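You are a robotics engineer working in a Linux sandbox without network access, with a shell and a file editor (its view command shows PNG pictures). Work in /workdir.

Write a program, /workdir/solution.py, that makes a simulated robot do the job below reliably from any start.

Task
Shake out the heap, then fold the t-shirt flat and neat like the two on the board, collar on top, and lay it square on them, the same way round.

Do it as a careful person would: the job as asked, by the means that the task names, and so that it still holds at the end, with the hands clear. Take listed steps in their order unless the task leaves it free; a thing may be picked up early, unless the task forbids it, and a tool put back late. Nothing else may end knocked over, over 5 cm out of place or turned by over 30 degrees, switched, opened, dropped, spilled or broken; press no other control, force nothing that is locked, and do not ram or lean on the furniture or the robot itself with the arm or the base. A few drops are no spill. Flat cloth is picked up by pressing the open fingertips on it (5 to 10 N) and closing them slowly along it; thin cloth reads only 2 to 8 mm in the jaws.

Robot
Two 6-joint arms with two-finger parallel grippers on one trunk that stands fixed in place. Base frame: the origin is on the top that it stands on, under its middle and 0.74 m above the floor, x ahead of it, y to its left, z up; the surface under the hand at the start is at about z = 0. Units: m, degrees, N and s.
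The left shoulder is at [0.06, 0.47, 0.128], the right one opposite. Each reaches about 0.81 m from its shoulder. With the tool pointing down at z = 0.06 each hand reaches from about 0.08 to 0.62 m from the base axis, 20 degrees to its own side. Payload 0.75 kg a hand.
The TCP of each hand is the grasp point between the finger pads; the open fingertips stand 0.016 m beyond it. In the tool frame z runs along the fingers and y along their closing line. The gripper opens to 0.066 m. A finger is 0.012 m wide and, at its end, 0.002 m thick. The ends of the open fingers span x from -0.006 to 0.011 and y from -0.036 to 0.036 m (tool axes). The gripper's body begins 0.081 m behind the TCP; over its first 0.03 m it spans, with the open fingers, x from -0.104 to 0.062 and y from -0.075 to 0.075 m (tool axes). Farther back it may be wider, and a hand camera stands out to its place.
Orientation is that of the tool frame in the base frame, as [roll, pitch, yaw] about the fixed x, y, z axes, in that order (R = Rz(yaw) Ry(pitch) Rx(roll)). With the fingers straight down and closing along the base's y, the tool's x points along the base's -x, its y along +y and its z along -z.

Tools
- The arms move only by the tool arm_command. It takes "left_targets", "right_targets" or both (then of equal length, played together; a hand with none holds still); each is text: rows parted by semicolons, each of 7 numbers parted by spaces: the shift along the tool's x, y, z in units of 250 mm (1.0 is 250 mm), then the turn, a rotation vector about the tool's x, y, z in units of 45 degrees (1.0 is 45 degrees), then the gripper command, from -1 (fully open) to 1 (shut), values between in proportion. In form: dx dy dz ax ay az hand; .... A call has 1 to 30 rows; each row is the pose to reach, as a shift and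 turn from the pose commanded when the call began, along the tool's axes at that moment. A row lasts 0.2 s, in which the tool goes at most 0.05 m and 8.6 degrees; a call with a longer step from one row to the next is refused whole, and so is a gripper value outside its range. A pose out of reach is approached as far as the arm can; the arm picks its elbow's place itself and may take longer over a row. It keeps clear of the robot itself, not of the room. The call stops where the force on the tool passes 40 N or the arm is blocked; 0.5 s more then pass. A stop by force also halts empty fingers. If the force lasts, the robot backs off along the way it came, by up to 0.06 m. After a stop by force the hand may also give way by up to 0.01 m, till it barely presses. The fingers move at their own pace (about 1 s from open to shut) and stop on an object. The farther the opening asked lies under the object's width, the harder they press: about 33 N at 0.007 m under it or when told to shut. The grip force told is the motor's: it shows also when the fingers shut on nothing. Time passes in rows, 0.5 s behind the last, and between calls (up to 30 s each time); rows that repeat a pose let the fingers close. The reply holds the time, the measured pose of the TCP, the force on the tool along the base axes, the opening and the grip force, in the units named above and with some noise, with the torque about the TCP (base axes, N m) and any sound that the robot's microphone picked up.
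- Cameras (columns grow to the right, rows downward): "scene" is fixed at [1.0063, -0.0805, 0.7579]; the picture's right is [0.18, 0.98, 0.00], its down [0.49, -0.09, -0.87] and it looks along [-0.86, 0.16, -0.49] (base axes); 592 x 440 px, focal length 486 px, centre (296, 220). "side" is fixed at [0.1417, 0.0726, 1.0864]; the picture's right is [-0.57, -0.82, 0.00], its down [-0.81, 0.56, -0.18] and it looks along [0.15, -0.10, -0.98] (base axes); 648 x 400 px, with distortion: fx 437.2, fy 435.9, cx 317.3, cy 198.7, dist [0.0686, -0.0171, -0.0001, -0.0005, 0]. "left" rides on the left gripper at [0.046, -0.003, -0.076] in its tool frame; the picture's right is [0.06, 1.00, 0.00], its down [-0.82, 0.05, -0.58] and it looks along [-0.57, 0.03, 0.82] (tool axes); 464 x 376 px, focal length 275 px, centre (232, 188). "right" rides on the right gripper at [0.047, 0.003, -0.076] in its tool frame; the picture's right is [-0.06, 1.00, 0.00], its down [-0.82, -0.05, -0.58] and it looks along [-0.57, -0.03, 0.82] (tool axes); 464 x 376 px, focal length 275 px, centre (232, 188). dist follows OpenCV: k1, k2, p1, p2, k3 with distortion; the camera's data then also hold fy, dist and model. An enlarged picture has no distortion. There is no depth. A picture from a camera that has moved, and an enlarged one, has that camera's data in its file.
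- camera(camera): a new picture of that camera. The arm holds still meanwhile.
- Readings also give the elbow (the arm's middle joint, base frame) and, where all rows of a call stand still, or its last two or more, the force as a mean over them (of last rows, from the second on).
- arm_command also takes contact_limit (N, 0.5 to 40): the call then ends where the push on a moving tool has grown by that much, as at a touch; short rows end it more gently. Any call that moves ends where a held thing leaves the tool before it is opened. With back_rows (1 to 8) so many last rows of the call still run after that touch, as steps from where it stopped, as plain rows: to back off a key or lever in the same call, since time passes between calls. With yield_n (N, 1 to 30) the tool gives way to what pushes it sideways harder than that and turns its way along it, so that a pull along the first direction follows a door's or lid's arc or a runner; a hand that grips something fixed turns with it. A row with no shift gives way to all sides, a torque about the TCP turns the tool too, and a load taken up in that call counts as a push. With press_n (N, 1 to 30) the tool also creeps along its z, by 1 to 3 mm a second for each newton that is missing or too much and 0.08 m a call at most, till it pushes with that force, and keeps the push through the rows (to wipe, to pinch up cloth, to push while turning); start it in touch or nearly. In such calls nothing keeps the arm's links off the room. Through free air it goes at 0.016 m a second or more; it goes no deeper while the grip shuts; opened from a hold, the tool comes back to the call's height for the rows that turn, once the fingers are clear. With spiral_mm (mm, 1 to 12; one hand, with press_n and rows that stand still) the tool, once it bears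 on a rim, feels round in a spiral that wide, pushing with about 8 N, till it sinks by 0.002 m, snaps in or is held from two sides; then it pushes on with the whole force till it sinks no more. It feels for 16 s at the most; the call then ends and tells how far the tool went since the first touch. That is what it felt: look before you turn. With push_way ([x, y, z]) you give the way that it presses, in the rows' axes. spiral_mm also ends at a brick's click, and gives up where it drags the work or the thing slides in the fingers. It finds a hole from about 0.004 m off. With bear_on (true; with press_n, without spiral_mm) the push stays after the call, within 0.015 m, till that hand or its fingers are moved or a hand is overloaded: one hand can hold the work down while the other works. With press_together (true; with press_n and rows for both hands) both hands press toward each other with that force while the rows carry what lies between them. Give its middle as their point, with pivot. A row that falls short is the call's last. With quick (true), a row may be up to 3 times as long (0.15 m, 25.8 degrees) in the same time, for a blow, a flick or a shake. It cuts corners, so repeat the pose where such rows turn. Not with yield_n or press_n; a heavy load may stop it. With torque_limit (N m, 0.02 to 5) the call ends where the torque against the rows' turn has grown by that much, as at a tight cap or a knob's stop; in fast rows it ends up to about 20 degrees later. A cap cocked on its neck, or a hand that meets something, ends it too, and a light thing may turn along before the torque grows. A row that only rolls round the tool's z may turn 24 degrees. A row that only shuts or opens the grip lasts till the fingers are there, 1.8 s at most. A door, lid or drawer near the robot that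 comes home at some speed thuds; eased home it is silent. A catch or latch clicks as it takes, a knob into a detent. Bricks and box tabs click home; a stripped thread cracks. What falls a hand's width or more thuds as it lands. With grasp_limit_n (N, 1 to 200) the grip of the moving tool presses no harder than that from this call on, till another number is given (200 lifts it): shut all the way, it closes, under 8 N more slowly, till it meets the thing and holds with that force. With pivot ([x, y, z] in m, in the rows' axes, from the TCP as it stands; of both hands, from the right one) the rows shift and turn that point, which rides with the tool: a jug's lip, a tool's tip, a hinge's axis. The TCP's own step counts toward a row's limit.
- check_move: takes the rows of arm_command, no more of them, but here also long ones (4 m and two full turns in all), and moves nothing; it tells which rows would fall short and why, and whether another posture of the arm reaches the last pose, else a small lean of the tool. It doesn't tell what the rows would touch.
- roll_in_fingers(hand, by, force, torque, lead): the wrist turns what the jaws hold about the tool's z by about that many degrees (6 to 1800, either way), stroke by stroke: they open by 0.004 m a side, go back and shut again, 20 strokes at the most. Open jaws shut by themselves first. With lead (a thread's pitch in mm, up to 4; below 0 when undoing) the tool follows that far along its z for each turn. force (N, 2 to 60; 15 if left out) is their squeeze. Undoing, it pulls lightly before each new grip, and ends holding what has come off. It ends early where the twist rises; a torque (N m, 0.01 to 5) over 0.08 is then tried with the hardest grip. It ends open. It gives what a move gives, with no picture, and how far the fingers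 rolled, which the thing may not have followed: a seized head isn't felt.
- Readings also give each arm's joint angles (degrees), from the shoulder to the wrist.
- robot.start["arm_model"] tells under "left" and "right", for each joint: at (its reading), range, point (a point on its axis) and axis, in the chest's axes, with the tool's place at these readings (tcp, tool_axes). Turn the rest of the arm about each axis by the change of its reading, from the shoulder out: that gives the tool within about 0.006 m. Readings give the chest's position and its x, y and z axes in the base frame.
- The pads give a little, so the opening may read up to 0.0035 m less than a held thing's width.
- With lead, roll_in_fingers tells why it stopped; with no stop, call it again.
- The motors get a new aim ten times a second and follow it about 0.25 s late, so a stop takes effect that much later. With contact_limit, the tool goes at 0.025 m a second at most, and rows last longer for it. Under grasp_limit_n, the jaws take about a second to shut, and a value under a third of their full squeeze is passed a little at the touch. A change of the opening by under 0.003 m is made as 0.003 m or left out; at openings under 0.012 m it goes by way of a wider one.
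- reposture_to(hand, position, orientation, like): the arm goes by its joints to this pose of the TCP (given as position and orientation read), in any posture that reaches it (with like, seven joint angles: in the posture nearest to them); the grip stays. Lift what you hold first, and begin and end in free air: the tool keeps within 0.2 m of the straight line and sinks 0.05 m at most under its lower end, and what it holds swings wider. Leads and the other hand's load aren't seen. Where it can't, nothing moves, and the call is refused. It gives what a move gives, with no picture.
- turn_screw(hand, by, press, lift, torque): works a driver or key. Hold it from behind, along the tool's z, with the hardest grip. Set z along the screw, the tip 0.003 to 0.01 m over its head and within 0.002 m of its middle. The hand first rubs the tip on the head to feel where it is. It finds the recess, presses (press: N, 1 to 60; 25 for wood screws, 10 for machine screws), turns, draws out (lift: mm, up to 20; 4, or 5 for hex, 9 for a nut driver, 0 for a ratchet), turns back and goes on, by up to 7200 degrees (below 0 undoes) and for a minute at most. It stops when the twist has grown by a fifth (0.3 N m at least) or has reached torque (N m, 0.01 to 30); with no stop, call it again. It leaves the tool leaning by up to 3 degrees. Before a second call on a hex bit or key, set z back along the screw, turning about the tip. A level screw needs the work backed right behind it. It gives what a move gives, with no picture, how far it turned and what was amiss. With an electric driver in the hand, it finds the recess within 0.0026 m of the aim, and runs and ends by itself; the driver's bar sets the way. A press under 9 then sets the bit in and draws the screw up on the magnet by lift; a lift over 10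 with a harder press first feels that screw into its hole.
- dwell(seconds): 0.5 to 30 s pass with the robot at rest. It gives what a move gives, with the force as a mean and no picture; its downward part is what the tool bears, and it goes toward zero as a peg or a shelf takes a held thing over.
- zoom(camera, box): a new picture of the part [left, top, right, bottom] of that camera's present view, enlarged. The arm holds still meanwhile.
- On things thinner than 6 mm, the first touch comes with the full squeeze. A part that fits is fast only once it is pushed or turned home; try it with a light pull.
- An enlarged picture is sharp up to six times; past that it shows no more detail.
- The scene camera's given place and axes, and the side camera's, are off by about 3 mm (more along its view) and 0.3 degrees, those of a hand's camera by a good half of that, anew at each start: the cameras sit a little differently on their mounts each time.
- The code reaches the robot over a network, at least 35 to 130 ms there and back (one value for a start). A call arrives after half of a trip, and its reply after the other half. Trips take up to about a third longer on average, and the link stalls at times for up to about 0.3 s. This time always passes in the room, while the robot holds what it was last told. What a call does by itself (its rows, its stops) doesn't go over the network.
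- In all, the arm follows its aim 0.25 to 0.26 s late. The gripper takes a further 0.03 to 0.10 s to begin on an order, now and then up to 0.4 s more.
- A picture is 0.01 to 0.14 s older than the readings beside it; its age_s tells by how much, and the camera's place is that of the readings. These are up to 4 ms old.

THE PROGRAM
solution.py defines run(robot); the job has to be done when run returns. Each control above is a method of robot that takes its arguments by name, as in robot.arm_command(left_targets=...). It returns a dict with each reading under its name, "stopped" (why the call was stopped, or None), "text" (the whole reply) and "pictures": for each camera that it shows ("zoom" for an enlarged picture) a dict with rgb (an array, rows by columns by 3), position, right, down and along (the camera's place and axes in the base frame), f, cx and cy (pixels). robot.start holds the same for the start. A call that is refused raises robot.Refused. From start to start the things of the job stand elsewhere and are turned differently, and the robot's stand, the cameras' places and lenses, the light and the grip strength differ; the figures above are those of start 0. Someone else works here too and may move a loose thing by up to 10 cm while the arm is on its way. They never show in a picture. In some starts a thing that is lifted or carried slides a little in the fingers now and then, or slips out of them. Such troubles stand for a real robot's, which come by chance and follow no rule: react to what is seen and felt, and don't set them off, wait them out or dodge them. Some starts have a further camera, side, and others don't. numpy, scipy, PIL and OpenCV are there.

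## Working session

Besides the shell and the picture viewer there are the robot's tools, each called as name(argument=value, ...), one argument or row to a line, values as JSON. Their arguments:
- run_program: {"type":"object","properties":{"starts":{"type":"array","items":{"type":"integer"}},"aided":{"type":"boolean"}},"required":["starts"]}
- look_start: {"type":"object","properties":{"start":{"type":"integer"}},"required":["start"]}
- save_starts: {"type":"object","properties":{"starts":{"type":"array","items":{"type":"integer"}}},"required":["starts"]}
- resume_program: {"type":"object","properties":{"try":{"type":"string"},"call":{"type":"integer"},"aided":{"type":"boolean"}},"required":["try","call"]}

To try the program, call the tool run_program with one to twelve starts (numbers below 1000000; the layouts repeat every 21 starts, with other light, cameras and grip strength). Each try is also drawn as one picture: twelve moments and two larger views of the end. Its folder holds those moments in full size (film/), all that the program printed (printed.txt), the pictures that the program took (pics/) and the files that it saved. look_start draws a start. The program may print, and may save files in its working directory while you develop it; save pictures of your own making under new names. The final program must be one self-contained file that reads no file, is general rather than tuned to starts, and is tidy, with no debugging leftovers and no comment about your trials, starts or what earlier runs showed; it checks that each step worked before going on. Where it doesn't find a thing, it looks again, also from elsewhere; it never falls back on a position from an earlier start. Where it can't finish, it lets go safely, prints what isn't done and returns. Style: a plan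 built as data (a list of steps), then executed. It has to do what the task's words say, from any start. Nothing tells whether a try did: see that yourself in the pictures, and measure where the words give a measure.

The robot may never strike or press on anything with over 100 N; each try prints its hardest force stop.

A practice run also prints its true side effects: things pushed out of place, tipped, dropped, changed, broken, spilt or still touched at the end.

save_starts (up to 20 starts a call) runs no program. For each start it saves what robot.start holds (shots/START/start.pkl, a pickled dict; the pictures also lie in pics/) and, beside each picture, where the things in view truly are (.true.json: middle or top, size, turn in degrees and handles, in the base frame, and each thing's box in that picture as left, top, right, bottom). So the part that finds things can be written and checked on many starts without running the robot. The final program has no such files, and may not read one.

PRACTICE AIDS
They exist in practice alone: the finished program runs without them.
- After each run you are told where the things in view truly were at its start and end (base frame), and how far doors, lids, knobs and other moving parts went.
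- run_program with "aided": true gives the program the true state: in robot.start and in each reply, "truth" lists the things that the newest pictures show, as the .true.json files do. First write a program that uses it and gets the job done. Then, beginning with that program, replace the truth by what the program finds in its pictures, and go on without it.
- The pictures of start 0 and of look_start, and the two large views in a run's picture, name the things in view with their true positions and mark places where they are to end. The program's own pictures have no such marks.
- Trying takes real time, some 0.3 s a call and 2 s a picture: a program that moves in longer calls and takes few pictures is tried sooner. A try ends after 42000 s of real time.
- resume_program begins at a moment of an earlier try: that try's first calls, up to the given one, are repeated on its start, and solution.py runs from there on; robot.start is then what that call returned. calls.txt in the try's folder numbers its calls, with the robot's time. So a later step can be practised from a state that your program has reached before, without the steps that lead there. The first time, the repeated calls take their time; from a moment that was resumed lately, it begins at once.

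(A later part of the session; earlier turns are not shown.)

```bash
cd /workdir; cat src/a_base.py src/e_hands.py
```

```text
"""Shake out a heaped T-shirt, fold it and lay it on the pile of folded ones.

Lengths are in metres and angles in degrees, in the robot's base frame. A place on the shirt
is given as (s, t) from its middle: t runs toward the collar, s to the right of that, seen from above.
"""
import contextlib
import functools
import itertools

import cv2
import numpy as np
from scipy import ndimage, optimize
from scipy.spatial.transform import Rotation

# The robot.
HANDS = ('left', 'right')
SHOULDER = {'left': np.array([0.06, 0.47, 0.128]), 'right': np.array([0.06, -0.47, 0.128])}
UPPER_ARM, FOREARM, HAND, FINGERTIP = 0.3058, 0.3, 0.2, 0.016
JAWS, EMPTY_JAWS, ROW_TIME = 0.066, 0.0004, 0.2
CLUTTER = 0.095  # nothing on the table stands higher
MAST = [((0, 0, 0), (0, 0, 0.05), 0.05), ((0, 0, 0.08), (-0.16, 0, 0.58), 0.032), ((-0.135, -0.04, 0.67), (-0.135, 0, 0.67), 0.075)]
HAND_BALLS = np.array([(0, -0.018, -0.01, 0.012), (0, 0.018, -0.01, 0.012), (0, -0.035, -0.056, 0.02), (0, 0.035, -0.056, 0.02),
                       (0, -0.05, -0.115, 0.028), (0, 0.05, -0.115, 0.028), (-0.077, 0, -0.115, 0.03), (0.04, 0, -0.11, 0.024),
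                       (0, 0, -0.165, 0.04), (0, 0, -0.216, 0.035)])

# The shirt: half of its body, one sleeve, and the folded ones on the pile.
SIDE, HEM, COLLAR = 0.168, -0.24, 0.22
PRINT_HEIGHT, PRINT_AREA = 0.088, 0.0037  # from the line of letters on its front to the foot of the number
BODY = np.array([(0, HEM), (SIDE, HEM), (SIDE, 0.185), (0.054, COLLAR), (0, 0.2)])
SLEEVE = np.array([(SIDE, 0.06), (0.212, 0.035), (0.265, 0.135), (SIDE, 0.185)])
FOLDED, BOARD, PILE_TOP, THICKNESS = np.array([0.215, 0.244]), np.array([0.24, 0.29]), 0.05, 0.025
INSET, PINCH = 0.02, 0.036  # an edge is pinched this far inside, from this opening
MIDWAY, FOOT = (HEM + COLLAR) / 2, 0.033  # the t of its middle and of the foot of the number
CROSS_FOLD, SIDE_FOLD = 0.003, 0.094  # the lines by which it is lifted to be folded
FOLD_GRIPS = np.array([0.022, 0.152])  # a side fold is held that far from the cross fold
SIDE_GRIPS = np.array([(0.154, -0.226), (0.15, 0.168)])  # by the hem and by the shoulder
HEM_HOLD, SIDE_HOLD = 0.297, 0.378  # hands that far apart keep the hem or a side taut

# The map of the table: rows run along x, columns along y.
CELL, ORIGIN, CELLS = 0.0025, np.array([-0.58, -0.52]), 480
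GRID = ORIGIN + CELL * np.stack(np.mgrid[:CELLS, :CELLS], -1)


class Trouble(Exception):
    """A step did not work as planned."""


class Miss(Trouble):
    """A step did not get hold of the shirt, and can simply be begun again."""


class Slip(Trouble):
    """The cloth has left a hand."""


def require(condition, complaint):
    if not condition:
        raise Trouble(complaint)


def unit(v):
    return np.asarray(v, float) / (np.linalg.norm(v, axis=-1, keepdims=True) + 1e-12)


def heading(angle):
    return np.stack([np.cos(np.radians(angle)), np.sin(np.radians(angle))], -1)


def bearing(v):
    v = np.asarray(v)
    return np.degrees(np.arctan2(v[..., 1], v[..., 0]))


def wrap(angle, period=360):
    return (angle + period / 2) % period - period / 2


def distance(a, b):
    return np.linalg.norm(np.asarray(a) - b, axis=-1)


def raised(xy, z):
    xy = np.asarray(xy, float)
    return np.concatenate([xy, np.zeros_like(xy[..., :1]) + np.asarray(z)[..., None]], -1)


def from_segment(points, a, b):
    a, along = np.asarray(a, float), np.subtract(b, a)
    share = np.clip((points - a) @ along / (along @ along + 1e-12), 0, 1)
    return distance(points, a + share[..., None] * along)


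def lookup(field, xy):
    cell = np.clip(np.rint((np.asarray(xy)[..., :2] - ORIGIN) / CELL).astype(int), 0, CELLS - 1)
    return field[cell[..., 0], cell[..., 1]]


def painted(polygon):
    cells = np.rint((np.asarray(polygon)[:, ::-1] - ORIGIN[::-1]) / CELL * 16).astype(np.int32)
    return cv2.fillPoly(np.zeros((CELLS, CELLS), np.uint8), [cells], 1, shift=4) > 0


def depth_in(mask):
    """Distance from the mask's border: positive inside, negative outside."""
    inside, outside = (cv2.distanceTransform(m.astype(np.uint8), cv2.DIST_L2, 5) for m in (mask, ~mask))
    return np.clip(np.where(mask, inside - 0.5, 0.5 - outside) * CELL, -9, 9)


def grown(mask, by):
    return depth_in(mask) > -by


def largest(mask, weight=None):
    labels, count = ndimage.label(mask)
    if not count:
        return mask
    return labels == 1 + np.argmax(ndimage.sum(mask if weight is None else weight, labels, range(1, count + 1)))


def hull(mask):
    return painted(cv2.convexHull(GRID[mask].astype(np.float32))[:, 0]) if mask.any() else mask


def area(mask):
    return mask.sum() * CELL ** 2


class Frame:
    """Places (s, t) on the table: t runs from the origin in the direction of the angle, s to the right of it."""

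    def __init__(self, origin, angle):
        self.origin, self.angle = np.array(origin, float), angle
        self.axes = heading(np.array([angle - 90, angle]))

    def place(self, local):
        return self.origin + np.asarray(local) @ self.axes

    def local(self, place):
        return (np.asarray(place) - self.origin) @ self.axes.T


BAY = Frame((0.015, 0.18), -5)  # beside the mast, where both hands reach the pile


def lattice(half_s, half_t, step):
    s, t = (np.linspace(-half, half, 2 * int(round(half / step)) + 1) for half in (half_s, half_t))
    return np.stack(np.meshgrid(s, t), -1).reshape(-1, 2)


def corners(frame, size):
    return frame.place(np.array([(-1, -1), (1, -1), (1, 1), (-1, 1)]) * size / 2)


def best_frame(rate, middle, angles, reach, step):
    """The best of the frames near a place, and its rating. rate is given a map from local places to rows of places."""
    origins, best = middle + lattice(reach, reach, step), (-np.inf, None)
    for angle in angles:
        ratings = rate(lambda local: origins[:, None] + Frame((0, 0), angle).place(np.reshape(local, (-1, 2))))
        if ratings.max() > best[0]:
            best = ratings.max(), Frame(origins[ratings.argmax()], angle)
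    return best[1], best[0]


TRAIL, RUN_UP = 0.48, 0.27  # it takes that far to trail the shirt, and to lay the doubled shirt down
PARK = {'left': pose((0.31, 0.52, 0.28), opening=JAWS), 'right': pose((0.27, -0.48, 0.28), opening=JAWS)}


def stop(places, speed=0.25, turn=0, point=(0, 0)):
    """A place for each hand on a route. The jaws turn by turn, and the fingers point that many degrees aside."""
    return dict(places=places, speed=speed, turn=turn, point=np.asarray(point))


def line_turn(before, after):
    """How far the line between the hands turns."""
    return wrap(bearing(np.subtract(after['left'][:2], after['right'][:2])) - bearing(np.subtract(before['left'][:2], before['right'][:2])))


def abreast(frame, width, t, z):
    """Places for the two hands side by side in a frame, each at its own t and z if two are given."""
    return dict(zip(HANDS, raised(frame.place(np.column_stack([(-width / 2, width / 2), np.broadcast_to(t, 2)])), z)))


def lengthwise(frame, s, ts, z):
    """Places for the two hands one behind the other in a frame, each at its own t."""
    return {hand: raised(frame.place((s, t)), z) for hand, t in zip(HANDS, ts)}


def standing(hand, place, ways, leans, opening):
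    """Poses at a place for jaws that close along each of the ways, with the fingers pointing that many degrees to its left."""
    closing = raised(heading(ways), 0)
    fingers = Rotation.from_rotvec(closing * np.asarray(leans)[:, None], degrees=True).apply((0, 0, -1))
    return poses_from(hand, place, np.stack([np.cross(closing, fingers), closing, fingers], -1), opening)


class Hands:
    """Pinches, carries and lets go of cloth, in poses that keep clear of the robot and the room."""

    def __init__(self, arms, eyes):
        self.arms, self.eyes = arms, eyes

    def holding(self):
        return [hand for hand in HANDS if self.arms.holds(hand)]

    def check(self, hands):
        if not all(self.arms.holds(hand) for hand in hands):
            raise Slip('the cloth slipped out')

    def cheapest(self, options):
        """Of each hand's poses with their costs, the cheapest with room to spare, and the cost."""
        short = {}
        for hand, (poses, costs) in options.items():
            gap = clearance(hand, poses, self.arms.room)
            costs = costs + 60 * np.maximum(0.025 - gap, 0) + 1000 * (gap < 0)
            best = np.argsort(costs)[:24]
            short[hand] = poses[best], costs[best]
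        picks = np.array(list(itertools.product(*(range(len(costs)) for _, costs in short.values()))))
        poses = {hand: short[hand][0][picks[:, i]] for i, hand in enumerate(short)}
        total = sum(short[hand][1][picks[:, i]] for i, hand in enumerate(short))
        if len(short) == 2:
            gap = gap_between(poses)
            total = total + 60 * np.maximum(0.04 - gap, 0) + 1000 * (gap < 0.012)
        if total.min() >= 1000:
            raise Trouble('there is no room for the hands')
        return {hand: poses[hand][total.argmin()] for hand in poses}, total.min()

    def pinches(self, targets, ends=None, turn=0, leeway=90, surface=0.0, kept=(), flips=(0, 180)):
        """Poses that pinch at each hand's (place, way of closing) and can go on, turning, to its end; and their cost."""
        options = {hand: (self.arms.aim[hand][None], np.zeros(1)) for hand in kept}
        for hand, (place, way) in targets.items():
            twist, lean, flip = np.array(list(itertools.product(range(-leeway, leeway + 1, 15), range(-45, 46, 9), flips))).T
            poses = standing(hand, raised(place[:2], surface + 0.004), bearing(way) + twist + flip, lean, PINCH)
            later = poses[:, ROLL] - turn + (wrap(azimuth(hand, ends[hand]) - azimuth(hand, place)) if ends else 0)
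            options[hand] = poses, abs(twist) / 35 + abs(lean) / 25 + (poses[:, ROLL] / 130) ** 2 + (later / 130) ** 4
        poses, cost = self.cheapest(options)
        return {hand: poses[hand] for hand in targets}, cost

    def pinch(self, poses, view):
        """Press the open fingertips on the cloth and shut them, once it is sure that the cloth still lies as in the view."""
        high, low = ({hand: changed(p, z=p[Z] + height) for hand, p in poses.items()} for height in (0.15, 0.035))
        self.arms.move(*self.release(poses), leg(high, 0.7, swing=True), leg(low, 0.4))
        if view and not self.holding() and self.eyes.has_moved(view):
            raise Miss('the shirt was moved')
        down = {hand: changed(p, xy=2 * p[:2] - self.arms.measured(hand)[:2], z=p[Z] + 0.006) for hand, p in poses.items()}
        shut = {hand: changed(p, opening=0) for hand, p in down.items()}
        with contextlib.suppress(Trouble):
            self.arms.move(leg(down, 0.1), leg(down, 0.1, rows=4), leg(shut, 0.1), press_n=7)
        if set(poses) - set(self.holding()):
            raise Miss('a pinch caught no cloth')

    def route(self, stops, start=None):
        """Legs through the stops, and their cost. The jaws of two hands turn with the line between them."""
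        last, legs, total = dict(start or self.arms.aim), [], 0
        twisted = dict.fromkeys(HANDS, 0)
        for places, speed, turn, point in (s.values() for s in stops):
            shares, twists = (0, 0.5, 1) if point.any() else (0,), (0, -20, 20, -45, 45, -80, 80, -120, 120)
            tilt, share, twist = np.array(list(itertools.product(range(-48, 121, 3), shares, twists))).T
            options, rolls = {}, {}
            for hand, place in places.items():
                lean, forward = Frame((0, 0), azimuth(hand, place)).local(point)
                rolls[hand] = last[hand][ROLL] - twisted[hand] + wrap(azimuth(hand, place) - azimuth(hand, last[hand])) - turn
                poses = changed(np.tile(pose(place), (len(tilt), 1)), tilt=tilt, lean=lean * share, roll=rolls[hand] + twist)
                costs = abs(twist) / 30 + abs(tilt - last[hand][TILT]) / 90 + abs(lean) * (1 - share) / 35
                options[hand] = poses, costs + abs(tilt - forward - max(200 * place[Z] - 40, 0)) / 35
            poses, cost = self.cheapest(options)
            twisted.update({hand: poses[hand][ROLL] - rolls[hand] for hand in poses})
            legs.append(leg(poses, speed))
            last.update(poses)
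            total += cost
        return legs, total

    def carry(self, stops, exact=False):
        """Carry the cloth through the stops. To end exactly, halt short of the last and make up for how far the arms are off."""
        legs, _ = self.route(stops)
        if exact:
            before, last = [self.arms.aim, *(stretch['poses'] for stretch in legs)][-2:]
            legs[-1] = dict(legs[-1], poses={hand: p + (before[hand] - p) * 0.03 / distance(before[hand][:3], p[:3]) for hand, p in last.items()})
            self.arms.move(*legs)
            taut = unit(self.arms.aim['left'][:3] - self.arms.aim['right'][:3]) * (len(last) == 2)
            for hand, p in last.items():
                off = self.arms.aim[hand][:3] - self.arms.measured(hand)[:3]
                p[:3] += off - (off @ taut) * taut
            legs = [leg(last, 0.1)]
        self.arms.move(*legs)
        self.check(stops[0]['places'])

    def hoist(self, places):
        """Lift the cloth, let it hang from the places, and shake it."""
        now = {hand: self.arms.aim[hand][:3] for hand in places}
        turn = line_turn(now, places) if len(places) == 2 else 0
        clear = {hand: raised(p[:2], max(p[Z], 0.16)) for hand, p in now.items()}
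        half = {hand: (clear[hand] + places[hand]) / 2 for hand in places}
        for hand, place in half.items():
            place[:2] += heading(azimuth(hand, place)) * max(0.23 - distance(place[:2], SHOULDER[hand][:2]), 0)
        legs, _ = self.route([stop(clear, 0.35), stop(half, 0.5, turn / 2), stop(places, 0.5, turn / 2)])
        up = legs[-1]['poses']
        down = {hand: changed(p, z=p[Z] - 0.12) for hand, p in up.items()}
        self.arms.move(*legs, *[leg(down, 0.7), leg(up, 0.7)] * 2)
        self.check(places)

    def release(self, hands):
        """Legs that open the jaws and rise out of the cloth."""
        here = {hand: changed(self.arms.aim[hand], opening=max(self.arms.aim[hand][OPENING], PINCH)) for hand in hands}
        legs = [leg(here)] if any(self.arms.aim[hand][OPENING] == 0 for hand in hands) else []
        if any(p[Z] < 0.15 for p in here.values()):
            back = {hand: p - pose(0.035 * tool_axes(hand, p[None])[0, :, 2] - (0, 0, 0.005)) for hand, p in here.items()}
            legs += [leg(back, 0.2), leg({hand: changed(p, z=max(p[Z], 0.17)) for hand, p in back.items()}, 0.6)]
        return legs

    def park(self, hands=HANDS):
        """Let go and get out of the cameras' way."""
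        if any(distance(self.arms.aim[hand][:3], PARK[hand][:3]) > 0.01 for hand in hands):
            self.arms.move(*self.release(hands), leg({hand: PARK[hand] for hand in hands}, 0.7, swing=True))


class Sites:
    """Finds the places on the table that leave the most room for each piece of work."""

    def __init__(self, eyes):
        self.room, self.sweep = eyes.room, eyes.sweep
        self.off_robot = 4 * np.min([distance(GRID, 0) - MAST[0][2], *(distance(GRID, foot[:2]) - 0.08 for foot in SHOULDER.values())], 0)
        self.access = {hand: self.access_map(hand) for hand in HANDS}
        self.reach = {hand: 0.75 - distance(GRID, SHOULDER[hand][:2]) for hand in HANDS}
        self.middle = GRID.reshape(-1, 2)[np.min([self.room, *self.access.values()], 0).argmax()]

    def access_map(self, hand):
        """How deep each place lies in the part of the table where the hand can pinch."""
        places = raised(GRID[3::6, 3::6].reshape(-1, 2), 0.005)
        good = np.zeros(len(places), bool)
        for tilt, roll in ((0, 0), (0, 90), (20, 0), (40, 0)):
            good |= clearance(hand, np.hstack([places, np.tile((tilt, 0, roll, 0), (len(places), 1))]), []) > 0
        return np.minimum(2 * depth_in(np.kron(good.reshape(CELLS // 6, -1), np.ones((6, 6))) > 0), self.room - 0.015)

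    def roomiest(self, needs, angles, reach):
        """The frame that best meets needs of (map, local places, least depth), and the margin that is left."""
        def rate(place):
            margins = [lookup(field, place(points)).min(1) - least for field, points, least in needs]
            return -0.01 * np.log(np.exp(np.divide(margins, -0.01).clip(-50, 50)).sum(0))

        frame, _ = best_frame(rate, self.middle, angles, reach, 0.025)
        return best_frame(rate, frame.origin, frame.angle + np.arange(-6, 7, 3), 0.02, 0.005)

    @functools.cache
    def lane(self, hand):
        """Where one hand can trail the shirt along the table. It ends at the origin, and t runs to the tail."""
        tail = lattice(0.06, 0.09, 0.045) + (0, TRAIL - 0.02)
        return self.roomiest([(self.room, np.vstack([tail, lattice(0.05, 0.1, 0.05) + (0, 0.18)]), 0), (self.room, (0, 0), 0.03),
                              (self.access[hand], (0, 0), 0), (self.reach[hand], (0, TRAIL), 0.02),
                              (self.access[other(hand)], tail, 0)], range(-70, 1, 10) if hand == 'left' else range(40, 111, 10), 0.4)[0]

    def drawing_needs(self, width, run):
        """What it takes for both hands, that far apart, to draw the shirt that far to the origin."""
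        needs = [(self.off_robot, lattice(width / 2, 0.1, 0.02) + (0, 0.1), 0), (self.sweep, lattice(0.16, 0.15, 0.05) + (0, 0.2), -0.025)]
        for hand, s in zip(HANDS, (-width / 2, width / 2)):
            needs += [(self.access[hand], (s, 0), 0), (self.room, (s, 0), 0), (self.reach[hand], (s, run), 0.02),
                      (-3 * self.reach[hand], lattice(0.01, 0.15, 0.05) + (s, 0.2), -3 * 0.58)]
        return needs

    @functools.cache
    def landing(self, width):
        """Where both hands can draw the shirt out. They end on either side of the origin, and t runs to the tail."""
        corner = (0.24 if width < 0.33 else 0.15, 0.28)
        needs = [(self.sweep, np.add(corner, [(0, 0), (0, 0.12)]), 0.01), (self.room, (-0.154, 0.31), 0.005), (self.sweep, (0.15, 0.3), 0.05),
                 (self.access['right'], corner, 0), (self.access['left'], [corner, (-0.15, 0.28)], 0)]
        return self.roomiest(needs + self.drawing_needs(width, 0.36), range(5, 46, 10), 0.25)[0]

    def runway(self):
        """Where the shirt can be drawn out by its hem, to be taken by its middle or by its right side next."""
        hem, shoulder = SIDE_GRIPS - (0, SIDE_GRIPS[0, 1])
        needs = [(self.sweep, lattice(SIDE, 0.04, 0.04) + (0, 0.4), -0.02), (self.access['left'], [hem, (-0.145, 0.21)], 0.01),
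                 (self.access['right'], shoulder, 0.01), (self.sweep, shoulder, 0.055)]
        return self.roomiest(needs + self.drawing_needs(HEM_HOLD, 0.36), range(-15, 46, 10), 0.25)[0]

    def berth(self):
        """Where the shirt can lie flat, its hem toward the left arm, so that both its sides can be pinched."""
        body = lattice(0.16, 0.22, 0.04) + (0, MIDWAY)
        needs = [(self.off_robot, body, 0), (self.sweep, np.vstack([body, (0.25, 0.12)]), -0.015), (2 * self.room, 0.9 * body, 0.03)]
        needs += [(self.access[hand], [(s, MIDWAY), end], 0.02) for hand, s, end in zip(HANDS, (-0.14, 0.14), SIDE_GRIPS)]
        return self.roomiest(needs, range(-75, -34, 10), 0.15)[0]

    def pocket(self):
        """Where the doubled shirt can be laid, clear of the bay. The origin is the middle of its fold."""
        off_bay = depth_in(~painted(corners(BAY, BOARD)))
        piece = np.vstack([lattice(SIDE, 0.1, 0.04) + (0, 0.1), (0.26, 0.15)])
        needs = [(off_bay, piece, 0.015), (self.off_robot, piece, 0), (self.sweep, np.vstack([piece, lattice(0.12, 0.01, 0.04) + (0, RUN_UP)]), -0.01),
                 (self.room, [(-0.09, 0), (-0.09, 0.16), (-0.04, FOLDED[1])], 0), (self.reach['left'], (-0.145, RUN_UP), 0.08),
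                 (-self.reach['left'], (-0.145, 0), -0.52), (self.access['right'], (0.145, 0), 0)]
        needs += [(self.access[hand], (SIDE_FOLD, t), 0.02) for hand, t in zip(HANDS, FOLD_GRIPS)]
        return self.roomiest(needs, range(-50, -9, 10), 0.25)[0]
```

```bash
cd /workdir; cat src/f_board.py src/d_shape.py
```

```text
SHOWN, TAPER = np.array([0.205, 0.231]), 0.06  # the pile's outline, which narrows toward its lower end
NAME = 0.018  # the line of letters lies that far above the middle of a folded shirt
STEPS = np.arange(14) * 0.015  # how far a stroke has gone
DRIFT = 0.12  # a stroke may go astray by that share of its length
DRAG_FORCE, GYRATION = 7, 0.155  # friction holds the board back as if at that radius
LOOKOUT = pose((-0.09, 0.172, 0.4), tilt=35, lean=5, roll=-150, opening=JAWS)  # the left hand's camera looks down on the bay


class Glimpse:
    """The pile as a camera shows it near where it is expected: the rays to its outline and the places of its print."""

    def __init__(self, sight, tint, expected, margin, fingertips=None):
        self.eye, self.pivot = sight.eye, fingertips
        searched = sight.seen & sight.behind(expected, margin)
        red = sight.coloured(tint) & searched
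        self.cloth = largest(closed(red, 0.012), red)
        require(area(self.cloth) > 0.008, 'the pile is not seen')
        self.marks = GRID[(depth_in(self.cloth) > 0.008) & (sight.light > -0.45) & (sight.strength < 0.2)]
        edge = outline(self.cloth)[::2]
        fingers = grown(depth_in((sight.light < -0.75) & (sight.strength < 0.25)) > 0.018, 0.022)
        hidden = ~searched | (~sight.clear if fingertips is None else fingers)
        self.rays = raised(edge[~lookup(grown(hidden, 0.006), edge)], sight.height) - sight.eye

    def places(self, rays, height, tilt=(0, 0, 0)):
        """Where rays meet a level. A hand is turned by an unknown tilt about its fingertips."""
        eye = self.eye
        if self.pivot is not None:
            turn = Rotation.from_rotvec(tilt)
            eye, rays = self.pivot + turn.apply(eye - self.pivot), turn.apply(rays)
        return eye[:2] + rays[:, :2] * ((height - eye[2]) / rays[:, 2:])

    def rough_frame(self):
        """The print lies toward the hem."""
        require(len(self.marks) > 20, 'the way round of the pile is not seen')
        middle, _, angle = cv2.minAreaRect(GRID[self.cloth].astype(np.float32))
        away = bearing(middle - self.marks.mean(0))
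        return Frame(middle, away + wrap(angle - away, 90))


def outside(glimpses, pile, top, size=SHOWN, tilt=(0, 0, 0)):
    """How far each ray passes outside the pile, along s and along t, at the level where it comes closest."""
    levels = [np.vstack([glimpse.places(glimpse.rays, height, tilt) for glimpse in glimpses]) for height in np.linspace(0.018, top - 0.01, 3)]
    local = pile.local(levels)
    off = abs(local) - size / 2 + np.maximum(-local[..., 1:], 0) * (TAPER, 0)
    return off[off.max(2).argmin(0), np.arange(off.shape[1])]


def fit_pile(glimpses, guess, top):
    """The pile's frame that agrees best with the glimpses, and the tilt of the hand."""
    def off(values):
        return outside(glimpses, Frame(values[:2], values[2]), top, values[3:5], values[5:])

    def misses(values):
        return np.r_[off(values).max(1), (values[3:5] - SHOWN).repeat(20) * 0.3, values[5:] * 0.1]

    require(sum(len(glimpse.rays) for glimpse in glimpses) > 40, 'the pile is not seen')
    values = [*guess.origin, guess.angle, *SHOWN, 0, 0, 0]
    for loss in ('soft_l1', 'cauchy'):
        values = optimize.least_squares(misses, values, loss=loss, f_scale=0.003, x_scale=[1, 1, 300, 1, 1, 3, 3, 3]).x
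    fitting = (abs(off(values)) < 0.006) & (off(values) < 0.006).all(1, keepdims=True)
    require(fitting.any(1).mean() > 0.5 and fitting.sum(0).min() > 20, 'the pile is not made out')
    return Frame(values[:2], values[2]), values[5:]


class Strokes:
    """The ways to drag the board with one hand. A stroke takes a hitch some way, both in the board's own axes, and so
    moves the board along an arc. Places are complex here: t - is."""

    def __init__(self):
        s, t, self.ways = np.transpose([(s, t, way) for s, t in lattice(0.065, 0.08, 0.07) for way in range(0, 360, 15)])
        self.hitches, way = t - 1j * s, np.exp(1j * np.radians(self.ways))
        rates = (self.hitches.conj() * way).imag / (GYRATION ** 2 + abs(self.hitches) ** 2)
        self.turns = rates[:, None] * STEPS
        self.shifts = (way - 1j * rates * self.hitches)[:, None] * STEPS * np.exp(0.5j * self.turns) * np.sinc(self.turns / 2 / np.pi)

    def frames(self, start, kind, steps):
        shifts = self.shifts[kind, :steps + 1]
        return [Frame(start.place((-shift.imag, shift.real)), start.angle + np.degrees(turn)) for shift, turn in zip(shifts, self.turns[kind])]

    def search(self, start, goal, discs):
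        """The first strokes (kind, steps) of the best ways to the goal that keep the board off the discs (x, y, radius)."""
        places, angles, costs = np.array([complex(*start.origin)]), np.radians([start.angle]), np.zeros(1)
        firsts, found = None, []
        for _ in range(4):
            places = places[:, None, None] + np.exp(1j * angles)[:, None, None] * self.shifts
            angles = angles[:, None, None] + self.turns
            facing = np.exp(1j * angles)
            hand = places + facing * self.hitches[:, None]
            lack = np.maximum(abs(abs(hand - complex(*SHOULDER['left'][:2])) - 0.38) - 0.18, 0) + np.maximum(0.11 - abs(hand + 0.01), 0)
            for x, y, radius in discs:
                local = (complex(x, y) - places) / facing
                gap = np.hypot(np.maximum(abs(local.real) - BOARD[1] / 2, 0), np.maximum(abs(local.imag) - BOARD[0] / 2, 0))
                lack += np.maximum(radius + DRIFT * STEPS - gap, 0)
            costs = (costs[:, None, None] + 0.02 + 0.1 * STEPS + 4 * lack.cumsum(2) + (STEPS == 0)).ravel()
            places, angles = places.ravel(), angles.ravel()
            left = np.hypot(abs(places - complex(*goal.origin)), 0.1 * wrap(angles - np.radians(goal.angle), 2 * np.pi))
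            best = np.argsort(costs + left)[:30000]
            cells = np.rint(np.column_stack([places[best].real, places[best].imag, 0.25 * angles[best]]) / 0.015)
            best = best[np.sort(np.unique(cells, axis=0, return_index=True)[1])[:600000 // self.turns.size]]
            firsts = best if firsts is None else firsts[best // self.turns.size]
            places, angles, costs = places[best], angles[best], costs[best]
            found += zip(costs + 3 * left[best], firsts)
        return [divmod(first, len(STEPS)) for first in dict.fromkeys(first for _, first in sorted(found))]


class Board:
    """Finds the board with the pile, and slides it about with the left hand. Only that hand reaches it where it belongs."""

    def __init__(self, arms, eyes, hands):
        self.arms, self.eyes, self.hands = arms, eyes, hands
        self.home, self.top, self.strokes, self.lag = None, PILE_TOP, Strokes(), 0.01

    def glimpse_from(self, there, expected, margin):
        self.arms.move(*self.hands.release(['left']), leg({'left': there}, 0.5, swing=True), leg({'left': there}, rows=2))
        return Glimpse(self.eyes.sight('left', self.top - 0.005), self.eyes.tint, expected, margin, self.arms.measured('left')[:3])

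    def glimpse(self, expected, margin, back, height):
        """Look at a place with the left hand's camera, from nearer its shoulder."""
        back = min(back, distance(expected.origin, SHOULDER['left'][:2]) - 0.21)
        spot = Frame(expected.origin, azimuth('left', expected.origin)).place((0, -back))
        tilt = max(bearing((height + 0.045, back + 0.046)) - 47, -22)
        return self.glimpse_from(pose(raised(spot, height), tilt=tilt, opening=JAWS), expected, margin)

    def from_afar(self, expected, margin):
        """The glimpses of the fixed cameras."""
        self.hands.park()
        glimpses = []
        for camera in self.eyes.cameras:
            with contextlib.suppress(Trouble):
                glimpses.append(Glimpse(self.eyes.sight(camera, self.top - 0.005), self.eyes.tint, expected, margin))
        return glimpses

    def locate(self, expected, margin=0.05):
        """Find the pile near where it is expected: with the fixed cameras and, if they do not make it out, the hand's as well."""
        glimpses = self.from_afar(expected, margin)
        with contextlib.suppress(Trouble):
            return self.eyes.note_pile(fit_pile(glimpses, expected, self.top)[0])
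        glimpses += [self.glimpse(expected, margin + 0.03, *view) for view in ((0.2, 0.27), (0.1, 0.27), (0.2, 0.13))]
        self.eyes.note_pile(fit_pile(glimpses, expected, self.top)[0])

    def find(self):
        """Find the pile afresh: first where it was, or where the fixed cameras saw other cloth, then all round behind the mast."""
        seen = sorted((GRID[blob].mean(0) for blob in blobs(self.eyes.elsewhere & grown(self.eyes.top, 0.1), 0.004)), key=np.linalg.norm)
        guesses = [place for place in seen if distance(place, SHOULDER['left'][:2]) < 0.65][:1]
        guesses += [SHOULDER['left'][:2] + 0.45 * heading(angle) for angle in (-135, -165, -110)]
        for guess in ([self.eyes.pile.origin] if self.eyes.pile else []) + guesses:
            with contextlib.suppress(Trouble):
                middle = GRID[self.glimpse(Frame(guess, 0), 0.15, 0.2, 0.27).cloth].mean(0)
                return self.locate(self.glimpse(Frame(middle, 0), 0.12, 0.2, 0.27).rough_frame())
        raise Trouble('the pile is not found')

    def track(self, expected):
        """Find the pile where it is expected, or else afresh."""
        try:
            self.locate(expected)
        except Trouble:
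            self.find()

    def handling(self, kind, frames):
        """The hand's poses for a stroke."""
        hitch, height = self.strokes.hitches[kind], PILE_TOP - 0.008
        ways, leans = np.transpose(list(itertools.product(range(0, 360, 45), (0, -15, 15))))
        poses = np.stack([standing('left', raised(frame.place((-hitch.imag, hitch.real)), height), frame.angle + ways, leans, PINCH)
                          for frame in frames], 1)
        gaps = clearance('left', poses.reshape(-1, 7), []).reshape(len(poses), -1).min(1)
        best = np.argmin(60 * np.maximum(0.025 - gaps, 0) + abs(leans) / 25 + (poses[:, :, ROLL] ** 2).max(1) / 130 ** 2)
        require(gaps[best] > 0.004, 'the hand has no room')
        return poses[best]

    def stroke(self, poses):
        """Press the fingertips on the pile till they sink no more, and take it along. Overshoot by what the arm lags."""
        above, near = ({'left': changed(poses[0], z=self.top + height)} for height in (0.11, 0.03))
        self.arms.move(*self.hands.release(['left']), leg(above, 0.6, swing=True), leg(near, 0.3))
        poses[:, :2] += self.arms.aim['left'][:2] - self.arms.measured('left')[:2]
        poses[:, Z] = self.top + 0.004
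        for _ in range(4):
            self.arms.move(leg({'left': poses[0]}, 0.1), leg({'left': poses[0]}, rows=4), press_n=DRAG_FORCE)
            sunk, poses[:, Z] = poses[0, Z] - self.arms.aim['left'][Z], self.arms.aim['left'][Z]
            if sunk < 0.004:
                break
        way, end = unit(poses[-1, :2] - poses[-2, :2]), self.arms.aim['left'][:2] + poses[-1, :2] - poses[0, :2]
        poses[:, :2] += end - poses[-1, :2]
        beyond = changed(poses[-1], xy=end + self.lag * way)
        self.arms.move(*(leg({'left': p}, 0.1) for p in [*poses[1:], beyond, beyond]), press_n=DRAG_FORCE)
        self.lag = np.clip(self.lag + (end - self.arms.aim['left'][:2]) @ way, 0.005, 0.03)

    def pat(self, places):
        """Pat the top shirt down at these places of the pile."""
        legs, pile = self.hands.release(['left']), self.eyes.pile
        for place in pile.place(places):
            down = self.hands.pinches({'left': (place, pile.axes[1])}, leeway=0, surface=PILE_TOP)[0]['left']
            down = changed(down, opening=0.05)
            up = {'left': changed(down, z=self.top + 0.05)}
            legs += [leg(up, 0.45), leg({'left': down}, 0.2), leg({'left': down}), leg(up, 0.2)]
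        self.arms.move(*legs)

    def judge(self):
        """How much of the print shows on the pile, how far it is off its middle and turned, and along what length cloth juts out."""
        glimpse = self.glimpse_from(LOOKOUT, self.eyes.pile, 0.11)
        require(len(glimpse.marks) > 20, 'the front of the shirt does not show')
        pile, tilt = fit_pile([glimpse], self.eyes.pile, self.top)
        marks = glimpse.places(raised(glimpse.marks, self.top - 0.005) - glimpse.eye, self.top, tilt)
        name = lettering(marks, pile.angle)
        jutting = 2 * CELL * (outside([glimpse], pile, self.top, FOLDED, tilt).max(1) > 0.02).sum()
        return len(marks) * CELL ** 2, pile.local(name.origin) - (0, NAME), wrap(name.angle - pile.angle), jutting

    def is_at(self, goal, shift, turn):
        return distance(self.eyes.pile.origin, goal.origin) < shift and abs(wrap(self.eyes.pile.angle - goal.angle)) < turn

    def bring(self, goal, shift, turn, cloth=()):
        """Slide the board till it is that near the goal, looking after each stroke. It keeps off the robot and the cloth."""
        discs = [(0, 0, MAST[0][2] + 0.004), (*SHOULDER['left'][:2], 0.118)] + [(*place, 0.008) for place in cloth]
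        for _ in range(9):
            if self.is_at(goal, shift, turn):
                return
            for kind, steps in self.strokes.search(self.eyes.pile, goal, discs)[:30]:
                frames = self.strokes.frames(self.eyes.pile, kind, steps)
                with contextlib.suppress(Trouble):
                    poses = self.handling(kind, frames)
                    break
            else:
                raise Trouble('there is no way to move the board')
            self.stroke(poses)
            self.track(frames[-1])
        require(self.is_at(goal, shift, turn), 'the board does not get to its place')
def inside(polygon, points):
    """How deep the points lie in a polygon and its mirror image."""
    contour = polygon.astype(np.float32)
    return np.array([cv2.pointPolygonTest(contour, (abs(float(s)), float(t)), True) for s, t in points])


SAMPLES = lattice(0.31, 0.29, 0.0125)
IN_BODY = inside(np.vstack([BODY, (-0.1, 0.2), (-0.1, HEM)]), SAMPLES)
IN_SLEEVE = inside(SLEEVE, SAMPLES) > 0
SLEEVE_SWING = (distance(np.column_stack([abs(SAMPLES[:, 0]), SAMPLES[:, 1]]), (0.15, 0.125)) < 0.135) & (abs(SAMPLES[:, 0]) > 0.135)
WEIGHTS = np.select([IN_BODY > 0, IN_SLEEVE, SLEEVE_SWING, IN_BODY > -0.06], [1, 0.6, 0, -1])


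class Tip:
    """A corner of the cloth: where to pinch it, the way into the cloth, how far it stands out, and its two straight edges.
    Only the hem has square corners with two long edges."""

    def __init__(self, grip, inward, boldness=0.0, edges=((0, 0), (0, 0))):
        self.grip, self.inward, self.boldness = grip, inward, boldness
        self.skew, self.leg = abs(unit(edges).prod(0).sum()), distance(edges, 0).min()
        self.is_square = self.skew < 0.27 and self.leg > 0.06
        self.is_hem = self.is_square and self.leg > 0.135


def span_hem(view, a, b):
    """Whether two corners are about square and joined by a straight edge as long as the hem."""
    depths = lookup(view.depth, np.linspace(a.grip, b.grip, 12)[1:-1])
    straight = depths.min() > 0.006 and depths.max() < 0.045
    return straight and max(a.skew, b.skew) < 0.42 and min(a.leg, b.leg) > 0.075 and 0.225 < distance(a.grip, b.grip) < 0.33


def straight_start(line):
    """The longest straight stretch at the start of a line."""
    for end in range(8, len(line)):
        if from_segment(line[:end], line[0], line[end]).max() > 0.011:
            return line[end - 1] - line[0]
    return line[-1] - line[0]


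def tips(view):
    """The corners of the outline that can be pinched on the free table, the boldest first."""
    edge = outline(depth_in(view.depth > 0.004) > -0.004)[::2]
    cloth = GRID[::2, ::2][view.cloth[::2, ::2]]
    apart = distance(edge[:, None], cloth)
    boldness = sum(0.5 - (apart < radius).sum(1) * (2 * CELL) ** 2 / (np.pi * radius ** 2) for radius in (0.04, 0.08))
    places, found = [], []
    for i in np.argsort(-boldness):
        if boldness[i] > 0.12 and all(distance(edge[i], place) > 0.07 for place in places):
            places.append(edge[i])
            inward = unit(cloth[apart[i] < 0.05].mean(0) - edge[i])
            grips = edge[i] + np.outer(INSET + np.arange(0, 0.031, 0.005), inward)
            edges = [straight_start(np.roll(edge, -i, 0)), straight_start(np.roll(edge, -i - 1, 0)[::-1])]
            found += [Tip(grip, inward, boldness[i], edges) for grip in grips[lookup(view.room, grips) > 0.012][:1]]
    return found


class Shirt(Frame):
    """The shirt's pattern laid over a view, and how well it fits. It is sought near a frame, if one is given.
    The part that would lie in the unseen region is known to be gathered or folded in."""

    def __init__(self, view, near, unseen):
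        evidence = cv2.GaussianBlur((view.cloth * 1.0 - view.bare) * ~unseen, (0, 0), 2)
        used = WEIGHTS != 0

        def rate(place):
            return lookup(evidence, place(SAMPLES[used])) @ WEIGHTS[used] / (WEIGHTS[used] > 0).sum()

        def fitted(frame):
            frame, _ = best_frame(rate, frame.origin, frame.angle + np.arange(-15, 16, 3), 0.048, 0.012)
            return best_frame(rate, frame.origin, frame.angle + np.arange(-3, 3.1, 1), 0.009, 0.003)

        def merit(fit):
            frame, rating = fit
            return rating + (np.clip(3 * frame.local(self.marks.mean(0))[1], -0.15, 0.15) if self.face_up else 0)

        self.marks = GRID[view.marks]
        self.face_up = area(view.marks) > 0.0005
        first = fitted(near or best_frame(rate, view.middle, range(0, 360, 10), 0.06, 0.02)[0])
        turned = fitted(Frame(first[0].place((0, HEM + COLLAR)), first[0].angle + 180))
        frame, _ = first if merit(first) + 0.15 * (near is not None) >= merit(turned) else turned
        super().__init__(frame.origin, frame.angle)
        places = self.place(SAMPLES)
        cloth, bare = lookup(view.cloth, places), lookup(view.bare, places)
        counted = ~lookup(unseen, places)
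        body = (IN_BODY > 0) & counted
        self.shown = body.sum() / (IN_BODY > 0).sum() + 0.3 * (near is not None)
        self.lacking = (bare & body).sum() / body.sum()
        self.covered = (cloth & body).sum() / body.sum()
        self.stray = (cloth & (lookup(view.room, places) > 0) & counted & (IN_BODY < -0.015) & ~SLEEVE_SWING).sum() / body.sum()
        rim = abs(view.depth - INSET + 0.004) < 0.002
        self.rim, self.cramped = self.local(GRID[rim]), np.maximum(0.05 - view.room[rim], 0)

    def is_open(self):
        return self.shown > 0.82 and self.lacking < 0.2 and self.covered > 0.7 and self.stray < 0.03

    def side_grips(self, side, inboard):
        """Where to pinch the hem and, that much nearer the neck than usual, the shoulder on one side."""
        hem, shoulder = (SIDE_GRIPS + [(0, 0), (-inboard, 0.3 * inboard)]) * (side, 1)
        outward = 0.7 * self.rim @ unit((side, -1))
        grips = self.rim[[np.argmin(distance(self.rim, hem) - outward), np.argmin(distance(self.rim, shoulder) + 1.5 * self.cramped)]]
        require((distance(grips, [hem, shoulder]) < (0.09, 0.07)).all(), 'the edge of the shirt is not there')
        return self.place(grips)


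def borders(view, frame, axis, lines):
    """Where the cloth begins and ends along one axis of the frame, on lines at those places on the other axis."""
    along = np.arange(-0.3, 0.3, 0.001)
    covered = lookup(view.cloth, frame.origin + along[:, None, None] * frame.axes[axis] + np.outer(lines, frame.axes[1 - axis]))
    return np.array([along[covered.argmax(0)], along[::-1][covered[::-1].argmax(0)]])


def lettering(marks, about):
    """The frame of the print, which is turned by about that angle: along its line of letters, and over the number below."""
    def line(angle):
        ts = marks @ heading(angle)
        return ts[ts >= np.median(ts)]

    angle = min(about + np.arange(-40, 40.1, 0.5), key=lambda angle: line(angle).std())
    s, t = Frame((0, 0), angle).local(marks).T
    level = np.percentile(line(angle), (2, 98)).mean()
    number = s[t <= max(level - 0.02, t.min())]
    return Frame(Frame((0, 0), angle).place((np.percentile(number, (2, 98)).mean(), level)), angle)
```

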